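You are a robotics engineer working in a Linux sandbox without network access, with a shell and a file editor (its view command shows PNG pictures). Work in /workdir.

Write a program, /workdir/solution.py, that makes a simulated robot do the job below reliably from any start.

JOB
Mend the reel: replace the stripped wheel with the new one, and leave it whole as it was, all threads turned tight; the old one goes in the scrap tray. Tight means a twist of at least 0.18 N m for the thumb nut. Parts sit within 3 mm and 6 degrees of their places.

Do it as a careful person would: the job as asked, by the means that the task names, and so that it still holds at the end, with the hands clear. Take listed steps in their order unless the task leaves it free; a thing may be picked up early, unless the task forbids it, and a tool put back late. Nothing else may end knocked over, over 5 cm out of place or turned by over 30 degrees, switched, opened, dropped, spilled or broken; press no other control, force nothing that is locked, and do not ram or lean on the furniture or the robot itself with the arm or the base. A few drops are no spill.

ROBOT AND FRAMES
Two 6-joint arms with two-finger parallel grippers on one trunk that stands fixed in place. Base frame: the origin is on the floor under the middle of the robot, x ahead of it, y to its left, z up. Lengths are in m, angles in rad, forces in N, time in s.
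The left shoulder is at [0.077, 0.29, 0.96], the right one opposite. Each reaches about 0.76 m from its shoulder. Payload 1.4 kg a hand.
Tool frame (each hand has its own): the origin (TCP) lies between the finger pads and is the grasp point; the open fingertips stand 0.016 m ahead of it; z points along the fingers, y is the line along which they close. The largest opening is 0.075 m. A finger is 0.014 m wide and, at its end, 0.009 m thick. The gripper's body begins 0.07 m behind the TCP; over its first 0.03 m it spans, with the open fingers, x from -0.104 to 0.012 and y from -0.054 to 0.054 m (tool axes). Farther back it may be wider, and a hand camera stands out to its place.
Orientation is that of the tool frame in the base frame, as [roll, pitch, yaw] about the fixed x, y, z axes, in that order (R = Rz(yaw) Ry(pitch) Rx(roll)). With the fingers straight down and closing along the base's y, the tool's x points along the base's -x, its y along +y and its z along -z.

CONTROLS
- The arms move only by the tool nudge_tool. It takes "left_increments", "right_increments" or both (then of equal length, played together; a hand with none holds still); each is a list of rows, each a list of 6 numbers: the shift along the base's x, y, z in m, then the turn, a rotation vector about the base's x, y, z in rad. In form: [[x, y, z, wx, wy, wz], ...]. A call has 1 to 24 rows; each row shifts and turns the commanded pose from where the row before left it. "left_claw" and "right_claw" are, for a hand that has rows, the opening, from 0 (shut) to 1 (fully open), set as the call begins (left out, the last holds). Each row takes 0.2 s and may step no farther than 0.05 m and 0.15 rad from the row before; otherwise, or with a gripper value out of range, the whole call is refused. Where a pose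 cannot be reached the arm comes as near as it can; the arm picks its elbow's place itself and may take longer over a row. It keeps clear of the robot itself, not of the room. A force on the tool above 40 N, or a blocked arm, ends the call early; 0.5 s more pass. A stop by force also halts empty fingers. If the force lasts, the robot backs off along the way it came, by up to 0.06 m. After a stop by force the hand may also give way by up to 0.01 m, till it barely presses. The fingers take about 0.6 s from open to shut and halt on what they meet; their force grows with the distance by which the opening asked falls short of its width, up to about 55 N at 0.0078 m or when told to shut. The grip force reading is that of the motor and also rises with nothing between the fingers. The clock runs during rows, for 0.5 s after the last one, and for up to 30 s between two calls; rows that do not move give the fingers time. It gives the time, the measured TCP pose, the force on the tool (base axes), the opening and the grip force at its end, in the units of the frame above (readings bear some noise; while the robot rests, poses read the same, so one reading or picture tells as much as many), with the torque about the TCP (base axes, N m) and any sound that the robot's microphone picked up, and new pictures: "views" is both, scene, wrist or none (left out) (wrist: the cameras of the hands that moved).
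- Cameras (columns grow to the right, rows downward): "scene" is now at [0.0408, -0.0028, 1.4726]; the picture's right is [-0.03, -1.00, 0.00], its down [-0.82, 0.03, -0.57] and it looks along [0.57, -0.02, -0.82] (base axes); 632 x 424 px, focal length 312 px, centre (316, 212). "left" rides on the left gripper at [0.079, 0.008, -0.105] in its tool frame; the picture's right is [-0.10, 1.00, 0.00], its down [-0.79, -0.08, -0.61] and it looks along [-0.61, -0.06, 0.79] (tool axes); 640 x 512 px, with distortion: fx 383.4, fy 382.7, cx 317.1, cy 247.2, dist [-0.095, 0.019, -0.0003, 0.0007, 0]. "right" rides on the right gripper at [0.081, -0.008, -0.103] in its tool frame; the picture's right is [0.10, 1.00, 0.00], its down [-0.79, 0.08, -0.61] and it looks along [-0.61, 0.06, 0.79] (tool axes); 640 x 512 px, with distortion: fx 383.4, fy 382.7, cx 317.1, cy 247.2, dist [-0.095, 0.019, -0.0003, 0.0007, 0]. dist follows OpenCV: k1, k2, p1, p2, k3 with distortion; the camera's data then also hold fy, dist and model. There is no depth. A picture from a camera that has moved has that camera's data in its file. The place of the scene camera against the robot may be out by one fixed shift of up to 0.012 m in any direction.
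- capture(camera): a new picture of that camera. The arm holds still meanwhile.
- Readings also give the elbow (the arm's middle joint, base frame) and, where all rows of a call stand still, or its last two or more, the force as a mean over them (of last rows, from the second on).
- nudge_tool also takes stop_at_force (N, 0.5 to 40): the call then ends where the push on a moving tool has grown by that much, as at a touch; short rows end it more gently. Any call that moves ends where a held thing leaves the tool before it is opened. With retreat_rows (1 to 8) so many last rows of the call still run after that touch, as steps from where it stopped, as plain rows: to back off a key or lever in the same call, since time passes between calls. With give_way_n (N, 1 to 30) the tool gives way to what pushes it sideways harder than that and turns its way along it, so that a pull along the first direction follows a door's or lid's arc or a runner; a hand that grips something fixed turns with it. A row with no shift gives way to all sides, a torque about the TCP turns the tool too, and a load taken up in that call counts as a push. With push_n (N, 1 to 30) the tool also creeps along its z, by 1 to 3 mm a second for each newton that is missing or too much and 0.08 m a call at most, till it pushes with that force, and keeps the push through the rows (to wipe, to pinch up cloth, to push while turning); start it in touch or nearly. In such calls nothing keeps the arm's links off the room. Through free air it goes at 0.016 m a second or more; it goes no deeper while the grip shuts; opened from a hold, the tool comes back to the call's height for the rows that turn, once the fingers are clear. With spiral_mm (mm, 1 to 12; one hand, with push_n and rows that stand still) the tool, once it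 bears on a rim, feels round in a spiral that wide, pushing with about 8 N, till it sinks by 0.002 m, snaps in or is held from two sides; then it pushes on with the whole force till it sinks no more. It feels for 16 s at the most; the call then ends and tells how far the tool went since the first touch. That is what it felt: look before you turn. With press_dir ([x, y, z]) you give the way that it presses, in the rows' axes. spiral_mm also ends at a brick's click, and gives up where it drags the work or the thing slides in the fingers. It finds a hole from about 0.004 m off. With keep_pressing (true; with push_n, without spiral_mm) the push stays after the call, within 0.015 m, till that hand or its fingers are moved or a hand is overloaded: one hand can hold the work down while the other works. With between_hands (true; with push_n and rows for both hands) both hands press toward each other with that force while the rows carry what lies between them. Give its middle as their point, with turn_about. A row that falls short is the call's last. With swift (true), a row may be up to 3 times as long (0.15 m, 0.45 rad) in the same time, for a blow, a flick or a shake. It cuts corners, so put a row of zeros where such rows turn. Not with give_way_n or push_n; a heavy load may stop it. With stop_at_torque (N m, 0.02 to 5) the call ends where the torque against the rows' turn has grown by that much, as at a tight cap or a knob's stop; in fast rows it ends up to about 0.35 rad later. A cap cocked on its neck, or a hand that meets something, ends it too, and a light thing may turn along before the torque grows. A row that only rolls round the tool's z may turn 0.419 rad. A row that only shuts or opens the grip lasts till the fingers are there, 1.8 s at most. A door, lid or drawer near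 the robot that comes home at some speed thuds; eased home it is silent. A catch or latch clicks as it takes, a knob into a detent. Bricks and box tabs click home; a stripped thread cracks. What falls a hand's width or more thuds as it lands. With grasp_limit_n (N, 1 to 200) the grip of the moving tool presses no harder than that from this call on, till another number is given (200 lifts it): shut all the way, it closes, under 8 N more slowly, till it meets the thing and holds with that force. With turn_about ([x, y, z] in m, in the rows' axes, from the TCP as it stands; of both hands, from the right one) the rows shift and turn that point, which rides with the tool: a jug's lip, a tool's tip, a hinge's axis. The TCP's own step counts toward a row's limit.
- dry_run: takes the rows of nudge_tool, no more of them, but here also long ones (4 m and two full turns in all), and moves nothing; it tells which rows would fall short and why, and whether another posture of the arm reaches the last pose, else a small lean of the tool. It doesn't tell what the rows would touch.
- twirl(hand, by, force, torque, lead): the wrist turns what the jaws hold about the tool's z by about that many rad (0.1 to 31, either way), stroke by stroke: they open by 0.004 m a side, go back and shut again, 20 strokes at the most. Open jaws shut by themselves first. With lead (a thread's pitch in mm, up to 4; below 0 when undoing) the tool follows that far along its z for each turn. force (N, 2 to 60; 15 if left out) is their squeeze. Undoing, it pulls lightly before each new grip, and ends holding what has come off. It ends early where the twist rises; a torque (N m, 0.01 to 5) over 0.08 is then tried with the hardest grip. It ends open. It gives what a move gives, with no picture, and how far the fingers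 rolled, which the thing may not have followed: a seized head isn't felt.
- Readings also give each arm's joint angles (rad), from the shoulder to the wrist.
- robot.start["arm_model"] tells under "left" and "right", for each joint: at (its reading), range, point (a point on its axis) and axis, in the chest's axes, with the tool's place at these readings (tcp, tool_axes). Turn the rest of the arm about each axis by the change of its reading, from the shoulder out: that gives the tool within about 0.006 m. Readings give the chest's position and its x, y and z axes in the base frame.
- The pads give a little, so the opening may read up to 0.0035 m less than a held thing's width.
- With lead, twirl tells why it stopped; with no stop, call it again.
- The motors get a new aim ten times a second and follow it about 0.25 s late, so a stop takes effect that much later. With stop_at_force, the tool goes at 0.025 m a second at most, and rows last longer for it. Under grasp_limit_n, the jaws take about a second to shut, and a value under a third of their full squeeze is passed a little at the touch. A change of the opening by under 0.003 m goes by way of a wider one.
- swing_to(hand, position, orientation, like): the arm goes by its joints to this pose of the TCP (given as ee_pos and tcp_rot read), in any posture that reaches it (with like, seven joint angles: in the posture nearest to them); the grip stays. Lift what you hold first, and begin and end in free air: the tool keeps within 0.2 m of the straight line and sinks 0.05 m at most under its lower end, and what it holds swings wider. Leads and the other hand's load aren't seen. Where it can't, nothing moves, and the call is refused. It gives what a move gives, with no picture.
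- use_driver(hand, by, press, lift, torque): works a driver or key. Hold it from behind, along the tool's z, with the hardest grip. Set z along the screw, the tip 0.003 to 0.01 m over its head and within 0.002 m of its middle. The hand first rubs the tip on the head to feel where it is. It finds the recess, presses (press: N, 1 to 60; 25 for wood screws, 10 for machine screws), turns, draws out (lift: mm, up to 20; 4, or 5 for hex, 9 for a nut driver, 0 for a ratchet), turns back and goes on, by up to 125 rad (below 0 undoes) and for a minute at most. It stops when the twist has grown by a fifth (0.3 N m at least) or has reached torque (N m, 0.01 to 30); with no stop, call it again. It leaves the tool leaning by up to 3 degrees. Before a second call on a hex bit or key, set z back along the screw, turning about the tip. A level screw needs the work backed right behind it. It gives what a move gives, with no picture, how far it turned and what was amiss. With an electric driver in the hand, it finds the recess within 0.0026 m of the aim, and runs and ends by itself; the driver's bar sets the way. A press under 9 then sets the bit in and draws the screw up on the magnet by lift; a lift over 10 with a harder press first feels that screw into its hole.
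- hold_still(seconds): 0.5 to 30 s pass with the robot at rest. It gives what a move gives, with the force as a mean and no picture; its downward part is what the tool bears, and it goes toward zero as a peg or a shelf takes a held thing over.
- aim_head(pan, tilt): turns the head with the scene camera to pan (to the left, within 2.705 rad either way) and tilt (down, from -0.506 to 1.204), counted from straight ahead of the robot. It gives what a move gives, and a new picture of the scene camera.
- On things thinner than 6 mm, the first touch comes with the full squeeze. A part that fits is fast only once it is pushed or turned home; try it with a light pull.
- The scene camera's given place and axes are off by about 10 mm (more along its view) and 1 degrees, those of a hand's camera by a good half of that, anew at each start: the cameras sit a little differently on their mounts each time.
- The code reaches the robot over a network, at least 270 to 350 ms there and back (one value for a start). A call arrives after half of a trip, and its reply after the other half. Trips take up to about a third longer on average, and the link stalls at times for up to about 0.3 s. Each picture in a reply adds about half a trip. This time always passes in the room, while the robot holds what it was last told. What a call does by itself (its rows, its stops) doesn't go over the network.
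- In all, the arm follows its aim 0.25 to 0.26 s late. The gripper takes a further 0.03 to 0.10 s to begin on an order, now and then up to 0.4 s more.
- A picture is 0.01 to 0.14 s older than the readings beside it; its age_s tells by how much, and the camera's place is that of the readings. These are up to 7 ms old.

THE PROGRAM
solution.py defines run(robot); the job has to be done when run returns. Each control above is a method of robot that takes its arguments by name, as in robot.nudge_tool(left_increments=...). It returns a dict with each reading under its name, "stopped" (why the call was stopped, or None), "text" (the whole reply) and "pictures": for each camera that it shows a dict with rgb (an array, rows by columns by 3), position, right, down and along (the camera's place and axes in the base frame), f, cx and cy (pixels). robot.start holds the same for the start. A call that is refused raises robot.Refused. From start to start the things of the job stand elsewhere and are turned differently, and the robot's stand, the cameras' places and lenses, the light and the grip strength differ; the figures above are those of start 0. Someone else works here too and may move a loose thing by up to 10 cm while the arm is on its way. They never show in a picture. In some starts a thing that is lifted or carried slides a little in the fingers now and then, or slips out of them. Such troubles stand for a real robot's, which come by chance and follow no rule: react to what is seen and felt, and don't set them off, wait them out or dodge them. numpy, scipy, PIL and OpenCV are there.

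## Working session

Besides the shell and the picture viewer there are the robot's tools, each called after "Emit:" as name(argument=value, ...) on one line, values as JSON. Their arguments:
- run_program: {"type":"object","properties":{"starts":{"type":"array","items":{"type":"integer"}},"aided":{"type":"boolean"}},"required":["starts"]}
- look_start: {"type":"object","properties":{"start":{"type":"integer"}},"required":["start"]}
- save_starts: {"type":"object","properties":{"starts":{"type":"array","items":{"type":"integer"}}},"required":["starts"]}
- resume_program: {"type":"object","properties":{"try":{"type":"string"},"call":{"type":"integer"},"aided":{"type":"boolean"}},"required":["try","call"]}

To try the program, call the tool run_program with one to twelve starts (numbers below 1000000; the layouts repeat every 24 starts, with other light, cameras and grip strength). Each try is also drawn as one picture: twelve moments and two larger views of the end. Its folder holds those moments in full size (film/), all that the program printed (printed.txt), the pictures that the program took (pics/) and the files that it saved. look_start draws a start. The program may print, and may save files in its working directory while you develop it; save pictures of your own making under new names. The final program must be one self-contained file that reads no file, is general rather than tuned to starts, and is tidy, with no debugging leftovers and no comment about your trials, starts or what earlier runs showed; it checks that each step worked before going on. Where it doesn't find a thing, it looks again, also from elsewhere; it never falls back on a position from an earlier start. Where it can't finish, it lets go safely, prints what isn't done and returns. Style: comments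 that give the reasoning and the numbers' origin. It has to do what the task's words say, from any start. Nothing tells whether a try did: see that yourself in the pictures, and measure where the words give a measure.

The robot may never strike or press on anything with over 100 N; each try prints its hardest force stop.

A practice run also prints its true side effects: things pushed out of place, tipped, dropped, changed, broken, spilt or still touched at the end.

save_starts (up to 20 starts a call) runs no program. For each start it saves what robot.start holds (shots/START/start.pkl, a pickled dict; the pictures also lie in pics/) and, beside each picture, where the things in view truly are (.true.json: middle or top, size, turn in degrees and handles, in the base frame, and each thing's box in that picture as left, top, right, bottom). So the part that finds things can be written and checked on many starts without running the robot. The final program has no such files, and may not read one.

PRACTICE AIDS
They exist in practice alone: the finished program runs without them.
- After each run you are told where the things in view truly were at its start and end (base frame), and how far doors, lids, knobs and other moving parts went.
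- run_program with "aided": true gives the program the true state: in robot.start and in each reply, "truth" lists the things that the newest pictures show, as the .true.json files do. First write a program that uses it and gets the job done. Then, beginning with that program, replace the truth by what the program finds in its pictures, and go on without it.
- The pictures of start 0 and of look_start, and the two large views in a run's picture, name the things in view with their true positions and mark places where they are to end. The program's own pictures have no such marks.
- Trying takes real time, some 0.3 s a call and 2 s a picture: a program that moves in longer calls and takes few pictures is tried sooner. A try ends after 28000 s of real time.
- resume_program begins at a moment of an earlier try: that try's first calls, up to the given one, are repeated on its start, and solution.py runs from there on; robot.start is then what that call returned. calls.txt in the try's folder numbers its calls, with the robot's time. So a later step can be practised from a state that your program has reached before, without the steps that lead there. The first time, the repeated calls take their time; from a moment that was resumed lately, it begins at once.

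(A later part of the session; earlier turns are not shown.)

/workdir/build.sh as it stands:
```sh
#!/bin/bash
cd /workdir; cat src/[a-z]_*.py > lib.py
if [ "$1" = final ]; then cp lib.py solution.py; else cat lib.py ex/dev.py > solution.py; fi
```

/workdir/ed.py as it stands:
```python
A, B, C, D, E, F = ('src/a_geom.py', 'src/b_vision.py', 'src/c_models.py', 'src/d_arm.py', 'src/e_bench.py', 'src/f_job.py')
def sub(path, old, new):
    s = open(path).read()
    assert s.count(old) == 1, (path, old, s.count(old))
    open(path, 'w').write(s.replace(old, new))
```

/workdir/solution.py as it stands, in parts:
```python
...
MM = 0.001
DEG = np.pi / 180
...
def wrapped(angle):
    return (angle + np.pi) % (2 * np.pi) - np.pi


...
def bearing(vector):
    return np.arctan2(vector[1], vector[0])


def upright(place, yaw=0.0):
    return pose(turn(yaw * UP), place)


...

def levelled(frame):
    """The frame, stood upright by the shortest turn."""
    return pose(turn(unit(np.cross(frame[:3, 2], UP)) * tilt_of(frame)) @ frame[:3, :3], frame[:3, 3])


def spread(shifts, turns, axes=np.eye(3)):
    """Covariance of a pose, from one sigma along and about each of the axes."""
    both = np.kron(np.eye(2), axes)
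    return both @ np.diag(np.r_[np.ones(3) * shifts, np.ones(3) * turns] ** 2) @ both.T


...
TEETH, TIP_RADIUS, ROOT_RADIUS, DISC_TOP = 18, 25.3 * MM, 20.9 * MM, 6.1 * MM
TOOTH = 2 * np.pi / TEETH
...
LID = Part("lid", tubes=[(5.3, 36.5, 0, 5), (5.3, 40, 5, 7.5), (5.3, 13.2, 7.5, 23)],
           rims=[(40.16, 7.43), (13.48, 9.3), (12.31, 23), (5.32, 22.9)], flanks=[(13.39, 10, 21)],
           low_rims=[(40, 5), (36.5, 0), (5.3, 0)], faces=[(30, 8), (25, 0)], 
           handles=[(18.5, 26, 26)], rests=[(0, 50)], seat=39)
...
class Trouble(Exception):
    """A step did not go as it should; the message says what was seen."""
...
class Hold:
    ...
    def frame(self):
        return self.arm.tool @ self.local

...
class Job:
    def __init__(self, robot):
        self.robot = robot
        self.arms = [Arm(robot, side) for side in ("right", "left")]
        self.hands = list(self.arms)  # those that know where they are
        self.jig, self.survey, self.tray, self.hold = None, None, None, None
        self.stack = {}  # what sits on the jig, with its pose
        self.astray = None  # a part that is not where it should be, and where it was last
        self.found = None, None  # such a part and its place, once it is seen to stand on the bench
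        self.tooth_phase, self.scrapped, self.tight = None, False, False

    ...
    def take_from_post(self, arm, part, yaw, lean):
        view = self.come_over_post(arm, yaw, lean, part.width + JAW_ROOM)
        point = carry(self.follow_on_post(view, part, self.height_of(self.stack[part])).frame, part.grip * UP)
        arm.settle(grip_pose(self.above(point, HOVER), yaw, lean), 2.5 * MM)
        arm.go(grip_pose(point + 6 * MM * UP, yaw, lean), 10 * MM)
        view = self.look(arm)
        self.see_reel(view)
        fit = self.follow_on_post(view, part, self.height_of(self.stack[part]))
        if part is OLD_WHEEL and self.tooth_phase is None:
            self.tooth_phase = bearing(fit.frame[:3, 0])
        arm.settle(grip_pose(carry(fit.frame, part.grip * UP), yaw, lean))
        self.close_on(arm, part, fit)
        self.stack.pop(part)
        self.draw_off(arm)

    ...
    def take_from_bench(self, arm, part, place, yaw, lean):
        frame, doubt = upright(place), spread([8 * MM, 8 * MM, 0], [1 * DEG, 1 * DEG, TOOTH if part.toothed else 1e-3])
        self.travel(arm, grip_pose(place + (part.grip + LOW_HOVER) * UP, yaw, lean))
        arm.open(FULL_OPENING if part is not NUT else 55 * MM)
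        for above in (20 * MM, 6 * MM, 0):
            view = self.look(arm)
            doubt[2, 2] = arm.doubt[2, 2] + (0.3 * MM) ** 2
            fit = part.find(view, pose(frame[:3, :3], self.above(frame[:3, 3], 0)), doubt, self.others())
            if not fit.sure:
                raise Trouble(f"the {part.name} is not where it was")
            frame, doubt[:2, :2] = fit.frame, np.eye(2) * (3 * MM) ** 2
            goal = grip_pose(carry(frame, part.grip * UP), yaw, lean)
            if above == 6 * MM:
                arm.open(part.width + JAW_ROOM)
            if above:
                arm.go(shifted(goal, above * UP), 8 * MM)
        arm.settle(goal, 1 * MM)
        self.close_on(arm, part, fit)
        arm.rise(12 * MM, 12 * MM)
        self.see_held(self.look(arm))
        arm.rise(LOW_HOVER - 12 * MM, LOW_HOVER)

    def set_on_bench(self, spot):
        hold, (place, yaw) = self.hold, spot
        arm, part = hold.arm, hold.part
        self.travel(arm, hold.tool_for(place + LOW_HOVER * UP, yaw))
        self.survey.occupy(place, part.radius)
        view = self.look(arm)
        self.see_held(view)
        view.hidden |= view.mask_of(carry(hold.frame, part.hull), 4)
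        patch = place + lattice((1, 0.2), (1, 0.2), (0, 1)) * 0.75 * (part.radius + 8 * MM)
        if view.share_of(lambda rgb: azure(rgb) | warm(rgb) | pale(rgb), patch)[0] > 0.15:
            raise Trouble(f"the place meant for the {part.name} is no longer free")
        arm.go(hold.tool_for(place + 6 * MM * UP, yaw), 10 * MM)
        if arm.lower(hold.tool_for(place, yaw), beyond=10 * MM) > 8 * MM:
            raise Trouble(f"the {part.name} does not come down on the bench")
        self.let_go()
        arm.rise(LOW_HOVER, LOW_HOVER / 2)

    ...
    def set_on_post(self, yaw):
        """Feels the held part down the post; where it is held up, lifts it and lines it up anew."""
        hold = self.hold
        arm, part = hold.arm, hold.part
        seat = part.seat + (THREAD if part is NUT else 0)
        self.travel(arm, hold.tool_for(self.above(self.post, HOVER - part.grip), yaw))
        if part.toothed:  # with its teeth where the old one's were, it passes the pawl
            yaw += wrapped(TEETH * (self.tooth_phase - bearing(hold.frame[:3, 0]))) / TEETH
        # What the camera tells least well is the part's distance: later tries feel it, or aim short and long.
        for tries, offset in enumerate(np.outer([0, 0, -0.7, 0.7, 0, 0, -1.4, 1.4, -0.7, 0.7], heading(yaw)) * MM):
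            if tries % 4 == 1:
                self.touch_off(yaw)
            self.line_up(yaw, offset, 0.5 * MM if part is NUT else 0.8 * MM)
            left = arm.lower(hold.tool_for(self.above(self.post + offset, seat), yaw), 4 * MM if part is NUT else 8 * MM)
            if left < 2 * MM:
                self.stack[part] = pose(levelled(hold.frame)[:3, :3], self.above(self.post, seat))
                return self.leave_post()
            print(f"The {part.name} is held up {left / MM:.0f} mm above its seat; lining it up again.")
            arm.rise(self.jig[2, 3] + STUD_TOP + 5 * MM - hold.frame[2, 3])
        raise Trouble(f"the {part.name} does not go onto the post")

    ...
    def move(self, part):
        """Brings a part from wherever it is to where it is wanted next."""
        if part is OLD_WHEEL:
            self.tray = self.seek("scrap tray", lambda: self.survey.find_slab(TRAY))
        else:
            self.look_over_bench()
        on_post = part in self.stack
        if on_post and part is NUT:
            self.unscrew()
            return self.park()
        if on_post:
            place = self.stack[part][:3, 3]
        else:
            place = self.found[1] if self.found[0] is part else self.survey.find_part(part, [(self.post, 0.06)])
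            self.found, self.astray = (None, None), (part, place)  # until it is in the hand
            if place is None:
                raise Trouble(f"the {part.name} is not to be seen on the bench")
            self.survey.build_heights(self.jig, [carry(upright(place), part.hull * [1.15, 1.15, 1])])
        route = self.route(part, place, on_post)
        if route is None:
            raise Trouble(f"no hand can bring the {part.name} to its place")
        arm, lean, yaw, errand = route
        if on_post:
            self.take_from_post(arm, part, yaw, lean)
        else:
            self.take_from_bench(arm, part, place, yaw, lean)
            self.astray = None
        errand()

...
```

View /workdir/runs/027_start1026/film.png

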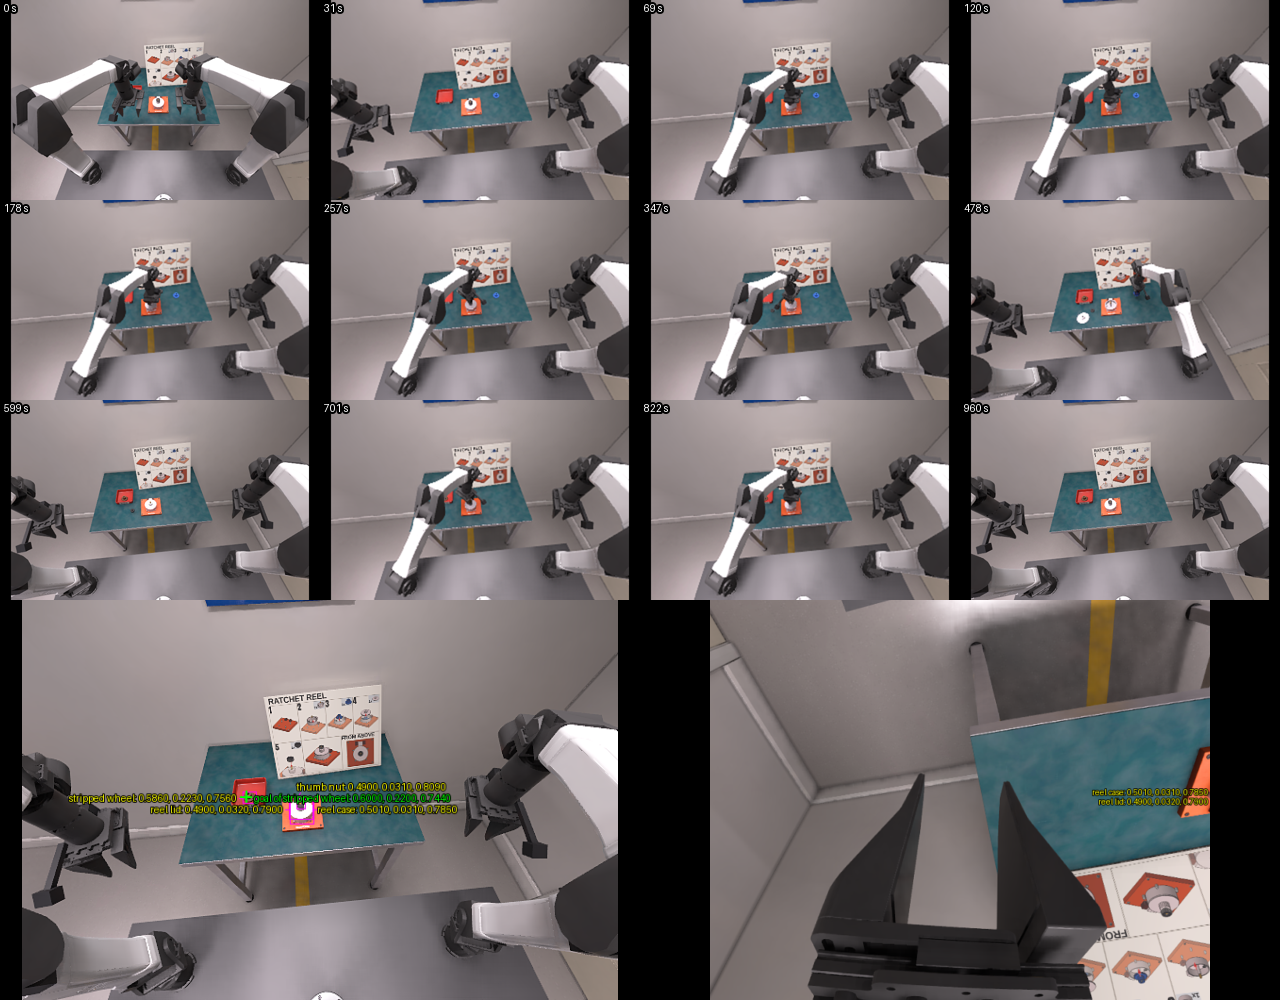

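```bash
cd /workdir && cat > e5.py <<'EOF'
from ed import *
sub(F, '''        self.astray = None  # a part that is not where it should be, and where it was last
''', '''        self.laid = {}  # what has been put down on the bench, with the pose that it was left in
        self.astray = None  # a part that is not where it should be, and where it was last
''')
sub(F, '''        frame, doubt = upright(place), spread([8 * MM, 8 * MM, 0], [1 * DEG, 1 * DEG, TOOTH if part.toothed else 1e-3])
''', '''        frame = upright(place, yaw_of(self.laid.get(part, self.jig)))
        doubt = spread([8 * MM, 8 * MM, 0], [1 * DEG, 1 * DEG, TOOTH if part.toothed else 1e-3])
''')
sub(F, '''            raise Trouble(f"the {part.name} does not come down on the bench")
''', '''            raise Trouble(f"the {part.name} does not come down on the bench")
        self.laid[part] = hold.frame
''')
sub(F, '''            yaw += wrapped(TEETH * (self.tooth_phase - bearing(hold.frame[:3, 0]))) / TEETH
''', '''            yaw += wrapped(TEETH * (self.tooth_phase - yaw_of(hold.frame))) / TEETH
        elif part is LID:  # turned as it was, so far as the wrist has room
            yaw += wrapped(yaw_of(self.jig) - yaw_of(hold.frame)).clip(-TOOTH / 2, TOOTH / 2)
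''')
sub(F, "self.tooth_phase = bearing(fit.frame[:3, 0])", "self.tooth_phase = yaw_of(fit.frame)")
sub(F, '''            self.found, self.astray = (None, None), (part, place)  # until it is in the hand
''', '''            last = self.laid[part][:3, 3] if part in self.laid else place
            self.found, self.astray = (None, None), (part, last)  # until it is in the hand
''')
sub(A, '''def levelled(frame):''', '''def yaw_of(frame):
    return bearing(frame[:3, 0])


def levelled(frame):''')
EOF
python e5.py && sh build.sh && cat ex/drop.py >> solution.py && python -c "import solution" && rm -rf src_028 && cp -r src src_028
```

```text
(no output)
```

Emit:
run_program(starts=[1003,1008,1010,1014,1013,1027,1028,1029,1030,1031,1032,1033], aided=true)

```text
start 1003: the program ran to its end; ended at 1227 s after 421 calls; force stops 0; side effects: none; picture: runs/028_start1003/film.png
truly, at the start (base frame, m): reel case middle [0.451, -0.17, 0.785], turned -90.0 degrees; new wheel middle [0.465, -0.35, 0.752], turned -17.0 degrees; reel lid middle [0.44, -0.17, 0.79], turned -90.0 degrees; thumb nut middle [0.44, -0.17, 0.809], turned -90.0 degrees; scrap tray top [0.55, 0.02, 0.744], turned -90.0 degrees; scrap tray middle [0.55, 0.02, 0.755], turned -90.0 degrees; leaflet middle [0.725, -0.28, 0.873], turned -88.0 degrees
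truly, at the end (base frame, m): reel case middle [0.451, -0.17, 0.785], turned -90.0 degrees; reel lid middle [0.441, -0.17, 0.79], turned -88.0 degrees; thumb nut middle [0.44, -0.17, 0.817], turned 80.0 degrees; stripped wheel middle [0.536, 0.01, 0.756], turned -73.0 degrees; scrap tray top [0.55, 0.02, 0.744], turned -90.0 degrees
[106] Trouble: the thumb nut has slipped out of the fingers.
[238] Trouble: the stripped wheel has slipped out of the fingers.
[304] Trouble: the new wheel has slipped out of the fingers.
[336] Trouble: the new wheel has slipped out of the fingers.
[421] The reel is mended.

start 1008: the program ran to its end; ended at 1865 s after 448 calls; force stops 0; side effects: none; picture: runs/028_start1008/film.png
truly, at the start (base frame, m): reel case middle [0.501, 0.03, 0.785], turned -90.0 degrees; new wheel middle [0.548, -0.18, 0.752], turned 139.0 degrees; reel lid middle [0.49, 0.03, 0.79], turned -90.0 degrees; thumb nut middle [0.49, 0.03, 0.809], turned -90.0 degrees; scrap tray top [0.6, 0.22, 0.744], turned -90.0 degrees; scrap tray middle [0.6, 0.22, 0.755], turned -90.0 degrees
truly, at the end (base frame, m): reel case middle [0.5, 0.03, 0.785], turned -90.0 degrees; new wheel middle [0.528, -0.064, 0.757], turned -147.0 degrees; reel lid middle [0.418, 0.209, 0.751], turned -68.0 degrees; thumb nut middle [0.479, 0.161, 0.747], turned -106.0 degrees; stripped wheel middle [0.575, 0.224, 0.756], turned -62.0 degrees; scrap tray top [0.6, 0.22, 0.744], turned -90.0 degrees; scrap tray middle [0.6, 0.22, 0.755], turned -90.0 degrees
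[239] Trouble: the new wheel has slipped out of the fingers.
[258] Trouble: the new wheel is not where it was.
[288] Trouble: the new wheel has slipped out of the fingers.
[302] Trouble: the new wheel lies so that no hand can take it.
[314] Trouble: the new wheel lies so that no hand can take it.
[326] Trouble: the new wheel lies so that no hand can take it.
[338] Trouble: the new wheel lies so that no hand can take it.
[350] Trouble: the new wheel lies so that no hand can take it.
[362] Trouble: the new wheel lies so that no hand can take it.
[374] Trouble: the new wheel lies so that no hand can take it.
[386] Trouble: the new wheel lies so that no hand can take it.
[398] Trouble: the new wheel lies so that no hand can take it.
[410] Trouble: the new wheel lies so that no hand can take it.
[422] Trouble: the new wheel lies so that no hand can take it.
[434] Trouble: the new wheel lies so that no hand can take it.
[446] Trouble: the new wheel lies so that no hand can take it.
[448] Not done: fitting the new wheel, closing the lid over it, tightening the thumb nut.

start 1010: the program ran to its end; ended at 1645 s after 763 calls; force stops 0; side effects: none; picture: runs/028_start1010/film.png
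truly, at the start (base frame, m): reel case middle [0.501, 0.03, 0.785], turned -90.0 degrees; new wheel middle [0.611, -0.06, 0.752], turned -140.0 degrees; reel lid middle [0.49, 0.03, 0.79], turned -90.0 degrees; thumb nut middle [0.49, 0.03, 0.809], turned -90.0 degrees; scrap tray top [0.6, 0.22, 0.744], turned -90.0 degrees; scrap tray middle [0.6, 0.22, 0.755], turned -90.0 degrees
truly, at the end (base frame, m): reel case middle [0.503, 0.03, 0.785], turned -90.0 degrees; reel lid middle [0.492, 0.03, 0.79], turned -78.0 degrees; thumb nut middle [0.492, 0.03, 0.817], turned -44.0 degrees; stripped wheel middle [0.572, 0.222, 0.761], turned 54.0 degrees; scrap tray top [0.6, 0.22, 0.744], turned -90.0 degrees
[108] Trouble: the thumb nut has slipped out of the fingers.
[170] Trouble: the stripped wheel has slipped out of the fingers.
[207] Trouble: the stripped wheel has slipped out of the fingers.
[246] The new wheel is held up 40 mm above its seat; lining it up again.
[264] The new wheel is held up 58 mm above its seat; lining it up again.
[277] The new wheel is held up 57 mm above its seat; lining it up again.
[294] The new wheel is held up 41 mm above its seat; lining it up again.
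[306] The new wheel is held up 59 mm above its seat; lining it up again.
[372] The lid is held up 14 mm above its seat; lining it up again.
[395] The lid is held up 36 mm above its seat; lining it up again.
[402] The lid is held up 36 mm above its seat; lining it up again.
[412] The lid is held up 37 mm above its seat; lining it up again.
[418] The lid is held up 37 mm above its seat; lining it up again.
[434] The lid is held up 36 mm above its seat; lining it up again.
[447] The lid is held up 5 mm above its seat; lining it up again.
[462] The lid is held up 36 mm above its seat; lining it up again.
[474] The lid is held up 36 mm above its seat; lining it up again.
[493] The lid is held up 37 mm above its seat; lining it up again.
[494] Trouble: the lid does not go onto the post.
[546] The lid is held up 3 mm above its seat; lining it up again.
[572] The lid is held up 35 mm above its seat; lining it up again.
[581] The lid is held up 36 mm above its seat; lining it up again.
[589] The lid is held up 37 mm above its seat; lining it up again.
[601] The lid is held up 37 mm above its seat; lining it up again.
[618] The lid is held up 37 mm above its seat; lining it up again.
[627] The lid is held up 37 mm above its seat; lining it up again.
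[635] The lid is held up 37 mm above its seat; lining it up again.
[643] The lid is held up 36 mm above its seat; lining it up again.
[660] The lid is held up 35 mm above its seat; lining it up again.
[661] Trouble: the lid does not go onto the post.
[737] The thumb nut is held up 5 mm above its seat; lining it up again.
[763] The reel is mended.

start 1014: the program ran to its end; ended at 1269 s after 329 calls; force stops 0; side effects: none; picture: runs/028_start1014/film.png
truly, at the start (base frame, m): reel case middle [0.501, -0.07, 0.785], turned -90.0 degrees; new wheel middle [0.493, -0.207, 0.752], turned 125.0 degrees; reel lid middle [0.49, -0.07, 0.79], turned -90.0 degrees; thumb nut middle [0.49, -0.07, 0.809], turned -90.0 degrees; scrap tray top [0.6, 0.12, 0.744], turned -90.0 degrees; scrap tray middle [0.6, 0.12, 0.755], turned -90.0 degrees
truly, at the end (base frame, m): reel case middle [0.501, -0.071, 0.785], turned -89.0 degrees; new wheel middle [0.493, -0.207, 0.752], turned 125.0 degrees; reel lid middle [0.489, -0.071, 0.79], turned -87.0 degrees; thumb nut middle [0.456, -0.009, 0.761], turned 109.0 degrees; scrap tray top [0.6, 0.12, 0.744], turned -90.0 degrees
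[130] Trouble: the thumb nut has slipped out of the fingers.
[144] Trouble: the thumb nut lies so that no hand can take it.
[156] Trouble: the thumb nut lies so that no hand can take it.
[178] Trouble: the fingers closed to 0 mm, not on the thumb nut.
[195] Trouble: the thumb nut lies so that no hand can take it.
[207] Trouble: the thumb nut lies so that no hand can take it.
[219] Trouble: the thumb nut lies so that no hand can take it.
[231] Trouble: the thumb nut lies so that no hand can take it.
[243] Trouble: the thumb nut lies so that no hand can take it.
[255] Trouble: the thumb nut lies so that no hand can take it.
[267] Trouble: the thumb nut lies so that no hand can take it.
[279] Trouble: the thumb nut lies so that no hand can take it.
[291] Trouble: the thumb nut lies so that no hand can take it.
[303] Trouble: the thumb nut lies so that no hand can take it.
[315] Trouble: the thumb nut lies so that no hand can take it.
[327] Trouble: the thumb nut lies so that no hand can take it.
[329] Not done: scrapping the stripped wheel, fitting the new wheel, closing the lid over it, tightening the thumb nut.

start 1013: the program ran to its end; ended at 641 s after 276 calls; force stops 0; side effects: none; picture: runs/028_start1013/film.png
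truly, at the start (base frame, m): reel case middle [0.401, -0.17, 0.785], turned -90.0 degrees; new wheel middle [0.386, -0.32, 0.752], turned 152.0 degrees; reel lid middle [0.39, -0.17, 0.79], turned -90.0 degrees; thumb nut middle [0.39, -0.17, 0.809], turned -90.0 degrees; scrap tray top [0.5, 0.02, 0.744], turned -90.0 degrees; scrap tray middle [0.5, 0.02, 0.755], turned -90.0 degrees; leaflet middle [0.651, -0.281, 0.873], turned -100.0 degrees
truly, at the end (base frame, m): reel case middle [0.401, -0.17, 0.785], turned -89.0 degrees; new wheel middle [0.39, -0.17, 0.77], turned 168.0 degrees; reel lid middle [0.39, -0.17, 0.79], turned -87.0 degrees; thumb nut middle [0.39, -0.17, 0.817], turned -54.0 degrees; stripped wheel middle [0.486, 0.009, 0.756], turned -72.0 degrees; scrap tray top [0.5, 0.02, 0.744], turned -90.0 degrees; leaflet middle [0.651, -0.281, 0.873], turned -100.0 degrees
[276] The reel is mended.

start 1027: the program ran to its end; ended at 1084 s after 398 calls; force stops 0; side effects: none; picture: runs/028_start1027/film.png
truly, at the start (base frame, m): reel case middle [0.451, -0.17, 0.785], turned -90.0 degrees; new wheel middle [0.465, -0.35, 0.752], turned -17.0 degrees; reel lid middle [0.44, -0.17, 0.79], turned -90.0 degrees; thumb nut middle [0.44, -0.17, 0.809], turned -90.0 degrees; scrap tray top [0.55, 0.02, 0.744], turned -90.0 degrees; scrap tray middle [0.55, 0.02, 0.755], turned -90.0 degrees
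truly, at the end (base frame, m): reel case middle [0.453, -0.17, 0.785], turned -90.0 degrees; new wheel middle [0.442, -0.17, 0.77], turned 8.0 degrees; reel lid middle [0.442, -0.17, 0.79], turned -88.0 degrees; thumb nut middle [0.442, -0.17, 0.817], turned -55.0 degrees; stripped wheel middle [0.532, 0.007, 0.756], turned -74.0 degrees; scrap tray top [0.55, 0.02, 0.744], turned -90.0 degrees
[139] Trouble: the lid has slipped out of the fingers.
[204] Trouble: the stripped wheel has slipped out of the fingers.
[244] Trouble: the stripped wheel has slipped out of the fingers.
[398] The reel is mended.

start 1028: the program ran to its end; ended at 1362 s after 469 calls; force stops 0; side effects: none; picture: runs/028_start1028/film.png
truly, at the start (base frame, m): reel case middle [0.501, 0.03, 0.785], turned -90.0 degrees; new wheel middle [0.623, 0.092, 0.752], turned 156.0 degrees; reel lid middle [0.49, 0.03, 0.79], turned -90.0 degrees; thumb nut middle [0.49, 0.03, 0.809], turned -90.0 degrees; scrap tray top [0.6, 0.22, 0.744], turned -90.0 degrees; scrap tray middle [0.6, 0.22, 0.755], turned -90.0 degrees
truly, at the end (base frame, m): reel case middle [0.501, 0.029, 0.785], turned -89.0 degrees; reel lid middle [0.49, 0.029, 0.79], turned -41.0 degrees; thumb nut middle [0.49, 0.029, 0.817], turned -107.0 degrees; stripped wheel middle [0.587, 0.223, 0.756], turned -69.0 degrees; scrap tray top [0.6, 0.22, 0.744], turned -90.0 degrees; scrap tray middle [0.6, 0.22, 0.755], turned -90.0 degrees
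[156] Trouble: the lid has slipped out of the fingers.
[192] Trouble: the lid has slipped out of the fingers.
[224] Trouble: the lid has slipped out of the fingers.
[261] Trouble: the stripped wheel has slipped out of the fingers.
[312] Trouble: the new wheel is not where it was.
[469] The reel is mended.

start 1029: the program ran to its end; ended at 1452 s after 488 calls; force stops 0; side effects: none; picture: runs/028_start1029/film.png
truly, at the start (base frame, m): reel case middle [0.501, -0.17, 0.785], turned -90.0 degrees; new wheel middle [0.587, -0.262, 0.752], turned 101.0 degrees; reel lid middle [0.49, -0.17, 0.79], turned -90.0 degrees; thumb nut middle [0.49, -0.17, 0.809], turned -90.0 degrees; scrap tray top [0.6, 0.02, 0.744], turned -90.0 degrees; scrap tray middle [0.6, 0.02, 0.755], turned -90.0 degrees
truly, at the end (base frame, m): reel case middle [0.503, -0.17, 0.785], turned -90.0 degrees; new wheel middle [0.492, -0.17, 0.77], turned -164.0 degrees; reel lid middle [0.492, -0.17, 0.79], turned -38.0 degrees; thumb nut middle [0.492, -0.17, 0.817], turned -56.0 degrees; stripped wheel middle [0.584, 0.011, 0.756], turned -74.0 degrees; scrap tray top [0.6, 0.02, 0.744], turned -90.0 degrees
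[138] Trouble: the lid has slipped out of the fingers.
[171] Trouble: the lid has slipped out of the fingers.
[223] Trouble: the new wheel is not where it was.
[253] Trouble: the new wheel has slipped out of the fingers.
[488] The reel is mended.

start 1030: the program ran to its end; ended at 1252 s after 437 calls; force stops 0; side effects: none; picture: runs/028_start1030/film.png
truly, at the start (base frame, m): reel case middle [0.501, -0.07, 0.785], turned -90.0 degrees; new wheel middle [0.502, -0.266, 0.752], turned 125.0 degrees; reel lid middle [0.49, -0.07, 0.79], turned -90.0 degrees; thumb nut middle [0.49, -0.07, 0.809], turned -90.0 degrees; scrap tray top [0.6, 0.12, 0.744], turned -90.0 degrees; scrap tray middle [0.6, 0.12, 0.755], turned -90.0 degrees
truly, at the end (base frame, m): reel case middle [0.502, -0.069, 0.785], turned -91.0 degrees; reel lid middle [0.491, -0.069, 0.79], turned -85.0 degrees; thumb nut middle [0.491, -0.069, 0.817], turned -20.0 degrees; stripped wheel middle [0.576, 0.121, 0.76], turned 122.0 degrees; scrap tray top [0.6, 0.12, 0.744], turned -90.0 degrees
[110] Trouble: the thumb nut has slipped out of the fingers.
[141] Trouble: the thumb nut has slipped out of the fingers.
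[244] Trouble: the stripped wheel has slipped out of the fingers.
[282] Trouble: the stripped wheel has slipped out of the fingers.
[349] Trouble: the lid is not where it was.
[437] The reel is mended.

start 1031: the program ran to its end; ended at 1030 s after 373 calls; force stops 0; side effects: none; picture: runs/028_start1031/film.png
truly, at the start (base frame, m): reel case middle [0.451, -0.17, 0.785], turned -90.0 degrees; new wheel middle [0.511, -0.324, 0.752], turned -98.0 degrees; reel lid middle [0.44, -0.17, 0.79], turned -90.0 degrees; thumb nut middle [0.44, -0.17, 0.809], turned -90.0 degrees; scrap tray top [0.55, 0.02, 0.744], turned -90.0 degrees; scrap tray middle [0.55, 0.02, 0.755], turned -90.0 degrees
truly, at the end (base frame, m): reel case middle [0.451, -0.17, 0.785], turned -89.0 degrees; new wheel middle [0.44, -0.17, 0.77], turned -74.0 degrees; reel lid middle [0.44, -0.17, 0.79], turned 70.0 degrees; thumb nut middle [0.44, -0.171, 0.817], turned -56.0 degrees; stripped wheel middle [0.527, 0.005, 0.756], turned -72.0 degrees; scrap tray top [0.55, 0.02, 0.744], turned -90.0 degrees
[136] Trouble: the lid has slipped out of the fingers.
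[175] Trouble: the lid has slipped out of the fingers.
[290] Trouble: the new wheel has slipped out of the fingers.
[373] The reel is mended.

start 1032: the program ran to its end; ended at 1650 s after 579 calls; force stops 0; side effects: none; picture: runs/028_start1032/film.png
truly, at the start (base frame, m): reel case middle [0.501, 0.03, 0.785], turned -90.0 degrees; new wheel middle [0.548, -0.18, 0.752], turned 139.0 degrees; reel lid middle [0.49, 0.03, 0.79], turned -90.0 degrees; thumb nut middle [0.49, 0.03, 0.809], turned -90.0 degrees; scrap tray top [0.6, 0.22, 0.744], turned -90.0 degrees
truly, at the end (base frame, m): reel case middle [0.502, 0.03, 0.785], turned -90.0 degrees; reel lid middle [0.492, 0.03, 0.79], turned -87.0 degrees; thumb nut middle [0.491, 0.03, 0.817], turned -137.0 degrees; stripped wheel middle [0.592, 0.224, 0.756], turned -72.0 degrees; scrap tray top [0.6, 0.22, 0.744], turned -90.0 degrees
[242] Trouble: the new wheel has slipped out of the fingers.
[263] Trouble: the new wheel is not to be found.
[282] Trouble: the new wheel is not to be found.
[354] Trouble: the new wheel has slipped out of the fingers.
[387] Trouble: the new wheel has slipped out of the fingers.
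[454] Trouble: the new wheel has slipped out of the fingers.
[579] The reel is mended.

start 1033: the program ran to its end; ended at 1657 s after 537 calls; force stops 0; side effects: none; picture: runs/028_start1033/film.png
truly, at the start (base frame, m): reel case middle [0.501, -0.07, 0.785], turned -90.0 degrees; new wheel middle [0.548, -0.223, 0.752], turned 80.0 degrees; reel lid middle [0.49, -0.07, 0.79], turned -90.0 degrees; thumb nut middle [0.49, -0.07, 0.809], turned -90.0 degrees; scrap tray top [0.6, 0.12, 0.744], turned -90.0 degrees; scrap tray middle [0.6, 0.12, 0.755], turned -90.0 degrees
truly, at the end (base frame, m): reel case middle [0.501, -0.069, 0.785], turned -91.0 degrees; reel lid middle [0.49, -0.068, 0.79], turned -110.0 degrees; thumb nut middle [0.49, -0.069, 0.817], turned -96.0 degrees; stripped wheel middle [0.585, 0.125, 0.756], turned -159.0 degrees; scrap tray top [0.6, 0.12, 0.744], turned -90.0 degrees
[139] Trouble: the lid has slipped out of the fingers.
[177] Trouble: the lid has slipped out of the fingers.
[212] Trouble: the lid has slipped out of the fingers.
[291] Trouble: the stripped wheel has slipped out of the fingers.
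[537] The reel is mended.
```

```bash
cd /workdir; ls; wc -l src/*; grep -E "DROP|round|through|salvage|Trouble|CRASH|END|held up|!!|touch" runs/028_start1010/log.txt | cut -c1-200
```

```text
D.pkl
ba1.py
build.sh
cal.py
cal2.py
cal3.py
camu.py
cs5.pkl
dv.py
e1.py
e2.py
e3.py
e4.py
e5.py
ed.py
ex
fing.pkl
fing.py
fing2.py
fr.pkl
fr.py
kin.py
lg.py
lib.py
lib_old.py
meas.py
mont.py
ms.py
o.png
o0.txt
o1.txt
o2.txt
o5.pkl
old
pics
rows.npy
runs
shots
sol_dev015.py
sol_dev018.py
sol_dev019.py
solution.py
src
src_015
src_019
src_021
src_026
src_027
src_028
start0
t1.py
t10.py
t11.py
t12.py
t13.py
t14.py
t15.py
t16.py
t17.py
t18.py
t19.py
t2.py
t20.py
t21.py
t22.py
t23.py
t24.py
t25.py
t26.py
t27.py
t28.py
t29.py
t3.py
t30.py
t4.py
t5.py
t6.py
t7.py
t8.py
t9.py
tab.py
tmp.png
v
v.png
   171 src/a_geom.py
   235 src/b_vision.py
   337 src/c_models.py
   313 src/d_arm.py
   142 src/e_bench.py
   836 src/f_job.py
  2034 total
[ 106  299.9] DROP thumb nut at [ -2.62 106.43  45.81] row 12 of 16
[ 108  303.7] PRINT Trouble: the thumb nut has slipped out of the fingers.
[ 117  322.8]     round thumb nut ['n67 sh0.78 t23 [  0.87 104.04   2.15]', 'n61 sh0.80 t4 [ -3.9  106.48   6.28]'] T[487. 136. 747.] y-31 t0
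[ 120  337.4]     round thumb nut ['n68 sh0.89 t1 [ -5.53 109.39  13.66]', 'n56 sh0.55 t176 [ -4.62 106.94  14.49]'] T[487. 136. 747.] y-31 t0
[ 123  353.5]     round thumb nut ['n67 sh0.88 t2 [ -4.68 105.88   8.92]', 'n58 sh0.54 t165 [ -2.49 106.28   8.88]'] T[487. 136. 747.] y-31 t0
[ 123  353.5]     through thumb nut [48. 30. 33.] t13 az152 [ -2.15 105.6    6.67] T[487. 136. 747.] y-31 t0
[ 123  353.5]     through thumb nut [52. 57. 57.] t1 az141 [ -4.18 106.     7.85] T[487. 136. 747.] y-31 t0
[ 123  353.5]     through thumb nut [30.  0.  0.] t169 az-42 [ -1.87 104.84   4.98] T[487. 136. 747.] y-31 t0
[ 123  353.5]     through thumb nut [26.  0.  0.] t138 az39 [ -5.52 104.88  11.11] T[487. 136. 747.] y-31 t0
[ 123  353.5]     through thumb nut [30. 59. 56.] t2 az147 [ -4.2  105.98   7.97] T[487. 136. 747.] y-31 t0
[ 123  353.5]     through thumb nut [36. 57. 56.] t2 az147 [ -4.17 105.99   7.91] T[487. 136. 747.] y-31 t0
[ 123  353.5]     through thumb nut [ 0. 31.  0.] t176 az46 [ -4.76 107.28  15.15] T[487. 136. 747.] y-31 t0
[ 123  353.5]     through thumb nut [ 0. 27.  0.] t150 az-65 [ -1.92 101.4    6.25] T[487. 136. 747.] y-31 t0
[ 123  353.5]     through thumb nut [38. 57. 56.] t1 az141 [ -4.3  105.97   8.07] T[487. 136. 747.] y-31 t0
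[ 123  353.5]     through thumb nut [36. 58. 55.] t1 az137 [ -4.32 105.98   8.04] T[487. 136. 747.] y-31 t0
[ 123  353.5]     through thumb nut [ 0.  0. 30.] t165 az5 [ -2.36 106.31   8.68] T[487. 136. 747.] y-31 t0
[ 123  353.5]     through thumb nut [ 0.  0. 30.] t177 az-130 [ -4.3  105.94  13.47] T[487. 136. 747.] y-31 t0
[ 145  416.2] DROP lid at [-76.19 137.63  -0.77] row 0 of 4
[ 168  466.8] DROP stripped wheel at [-2.36 -1.63 77.28] row 2 of 5
[ 170  471.3] PRINT Trouble: the stripped wheel has slipped out of the fingers.
[ 178  490.2]     round stripped wheel ['n88 sh0.66 t1 [-0.44 -0.68 31.22]'] T[490.  29. 770.] y-96 t0
[ 181  512.4]     round stripped wheel ['n77 sh0.59 t2 [ 0.64 -3.75 25.43]'] T[490.  29. 770.] y-96 t0
[ 184  535.6]     round stripped wheel ['n74 sh0.56 t1 [-1.05 -1.02 32.32]'] T[490.  29. 770.] y-96 t0
[ 184  535.6]     through stripped wheel [57. 43. 47.] t0 az121 [-0.69 -1.06 31.65] T[490.  29. 770.] y-96 t0
[ 184  535.6]     through stripped wheel [41. 41. 46.] t1 az-110 [-0.35 -1.03 31.1 ] T[490.  29. 770.] y-96 t0
[ 184  535.6]     through stripped wheel [44. 47. 48.] t0 az-152 [-0.79 -1.07 31.75] T[490.  29. 770.] y-96 t0
[ 184  535.6]     through stripped wheel [34. 44. 41.] t0 az-71 [-0.22 -1.09 30.73] T[490.  29. 770.] y-96 t0
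[ 184  535.6]     through stripped wheel [59. 44. 44.] t0 az-101 [-0.51 -1.11 31.24] T[490.  29. 770.] y-96 t0
[ 184  535.6]     through stripped wheel [54. 44. 47.] t0 az-146 [-0.67 -1.08 31.54] T[490.  29. 770.] y-96 t0
[ 184  535.6]     through stripped wheel [54. 44. 45.] t0 az-107 [-0.57 -1.09 31.36] T[490.  29. 770.] y-96 t0
[ 184  535.6]     through stripped wheel [0. 0. 0.] t20 az38 [  5.34 -11.04  10.78] T[490.  29. 770.] y-96 t0
[ 184  535.6]     through stripped wheel [55. 43. 47.] t0 az-125 [-0.63 -1.07 31.51] T[490.  29. 770.] y-96 t0
[ 184  535.6]     through stripped wheel [42. 45. 45.] t0 az-124 [-0.4  -1.09 31.07] T[490.  29. 770.] y-96 t0
[ 184  535.6]     through stripped wheel [36. 43. 44.] t0 az-111 [-0.45 -1.08 31.15] T[490.  29. 770.] y-96 t0
[ 205  613.3] DROP stripped wheel at [ 70.   145.52  54.53] row 13 of 19
[ 207  617.6] PRINT Trouble: the stripped wheel has slipped out of the fingers.
[ 215  634.5]     round stripped wheel ['n62 sh0.73 t122 [ 86.45 191.24  12.42]'] T[572. 222. 761.] y54 t122
[ 218  654.9]     round stripped wheel [] T[572. 222. 761.] y54 t122
[ 221  678.6]     round stripped wheel [] T[572. 222. 761.] y54 t122
[ 221  678.6]     through stripped wheel [40. 28. 60.] t122 az-64 [ 79.49 193.58  19.43] T[572. 222. 761.] y54 t122
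[ 221  678.6]     through stripped wheel [32. 25. 68.] t123 az-65 [ 79.57 193.66  19.26] T[572. 222. 761.] y54 t122
[ 246  752.6] PRINT The new wheel is held up 40 mm above its seat; lining it up again.
[ 249  757.8] touch_off 0.656
[ 264  780.6] PRINT The new wheel is held up 58 mm above its seat; lining it up again.
[ 277  800.5] PRINT The new wheel is held up 57 mm above its seat; lining it up again.
[ 294  827.8] PRINT The new wheel is held up 41 mm above its seat; lining it up again.
[ 306  847.9] PRINT The new wheel is held up 59 mm above its seat; lining it up again.
[ 307  849.5] touch_off 0.656
[ 372  971.4] PRINT The lid is held up 14 mm above its seat; lining it up again.
[ 376  978.9] touch_off -0.549
[ 395 1009.1] PRINT The lid is held up 36 mm above its seat; lining it up again.
[ 402 1019.8] PRINT The lid is held up 36 mm above its seat; lining it up again.
[ 412 1035.7] PRINT The lid is held up 37 mm above its seat; lining it up again.
[ 418 1045.3] PRINT The lid is held up 37 mm above its seat; lining it up again.
[ 419 1047.0] touch_off -0.549
[ 434 1070.4] PRINT The lid is held up 36 mm above its seat; lining it up again.
[ 447 1092.6] PRINT The lid is held up 5 mm above its seat; lining it up again.
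[ 462 1117.8] PRINT The lid is held up 36 mm above its seat; lining it up again.
[ 474 1136.7] PRINT The lid is held up 36 mm above its seat; lining it up again.
[ 475 1138.4] touch_off -0.549
[ 493 1166.2] PRINT The lid is held up 37 mm above its seat; lining it up again.
[ 494 1168.0] PRINT Trouble: the lid does not go onto the post.
[ 546 1270.4] PRINT The lid is held up 3 mm above its seat; lining it up again.
[ 551 1280.2] touch_off -0.556
[ 572 1313.3] PRINT The lid is held up 35 mm above its seat; lining it up again.
[ 581 1327.3] PRINT The lid is held up 36 mm above its seat; lining it up again.
[ 589 1340.1] PRINT The lid is held up 37 mm above its seat; lining it up again.
[ 601 1359.0] PRINT The lid is held up 37 mm above its seat; lining it up again.
[ 602 1360.7] touch_off -0.556
[ 618 1385.8] PRINT The lid is held up 37 mm above its seat; lining it up again.
[ 627 1400.3] PRINT The lid is held up 37 mm above its seat; lining it up again.
[ 635 1413.0] PRINT The lid is held up 37 mm above its seat; lining it up again.
[ 643 1425.7] PRINT The lid is held up 36 mm above its seat; lining it up again.
[ 644 1427.4] touch_off -0.556
[ 660 1452.5] PRINT The lid is held up 35 mm above its seat; lining it up again.
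[ 661 1454.2] PRINT Trouble: the lid does not go onto the post.
[ 737 1600.9] PRINT The thumb nut is held up 5 mm above its seat; lining it up again.
[ 738 1602.6] touch_off -0.548
[ 763 1644.6] END real 2196 cpu 263 [array([ 2.33,  1.  ,  0.48,  0.19,  1.19,  0.45,  4.32, 14.11,  7.47,  3.58,  5.71,  5.8 ]), array([ 2.43,  1.  ,  0.  ,  0.44,  0.25,  0.69,  4.04, 13.51,  5.94, 
```

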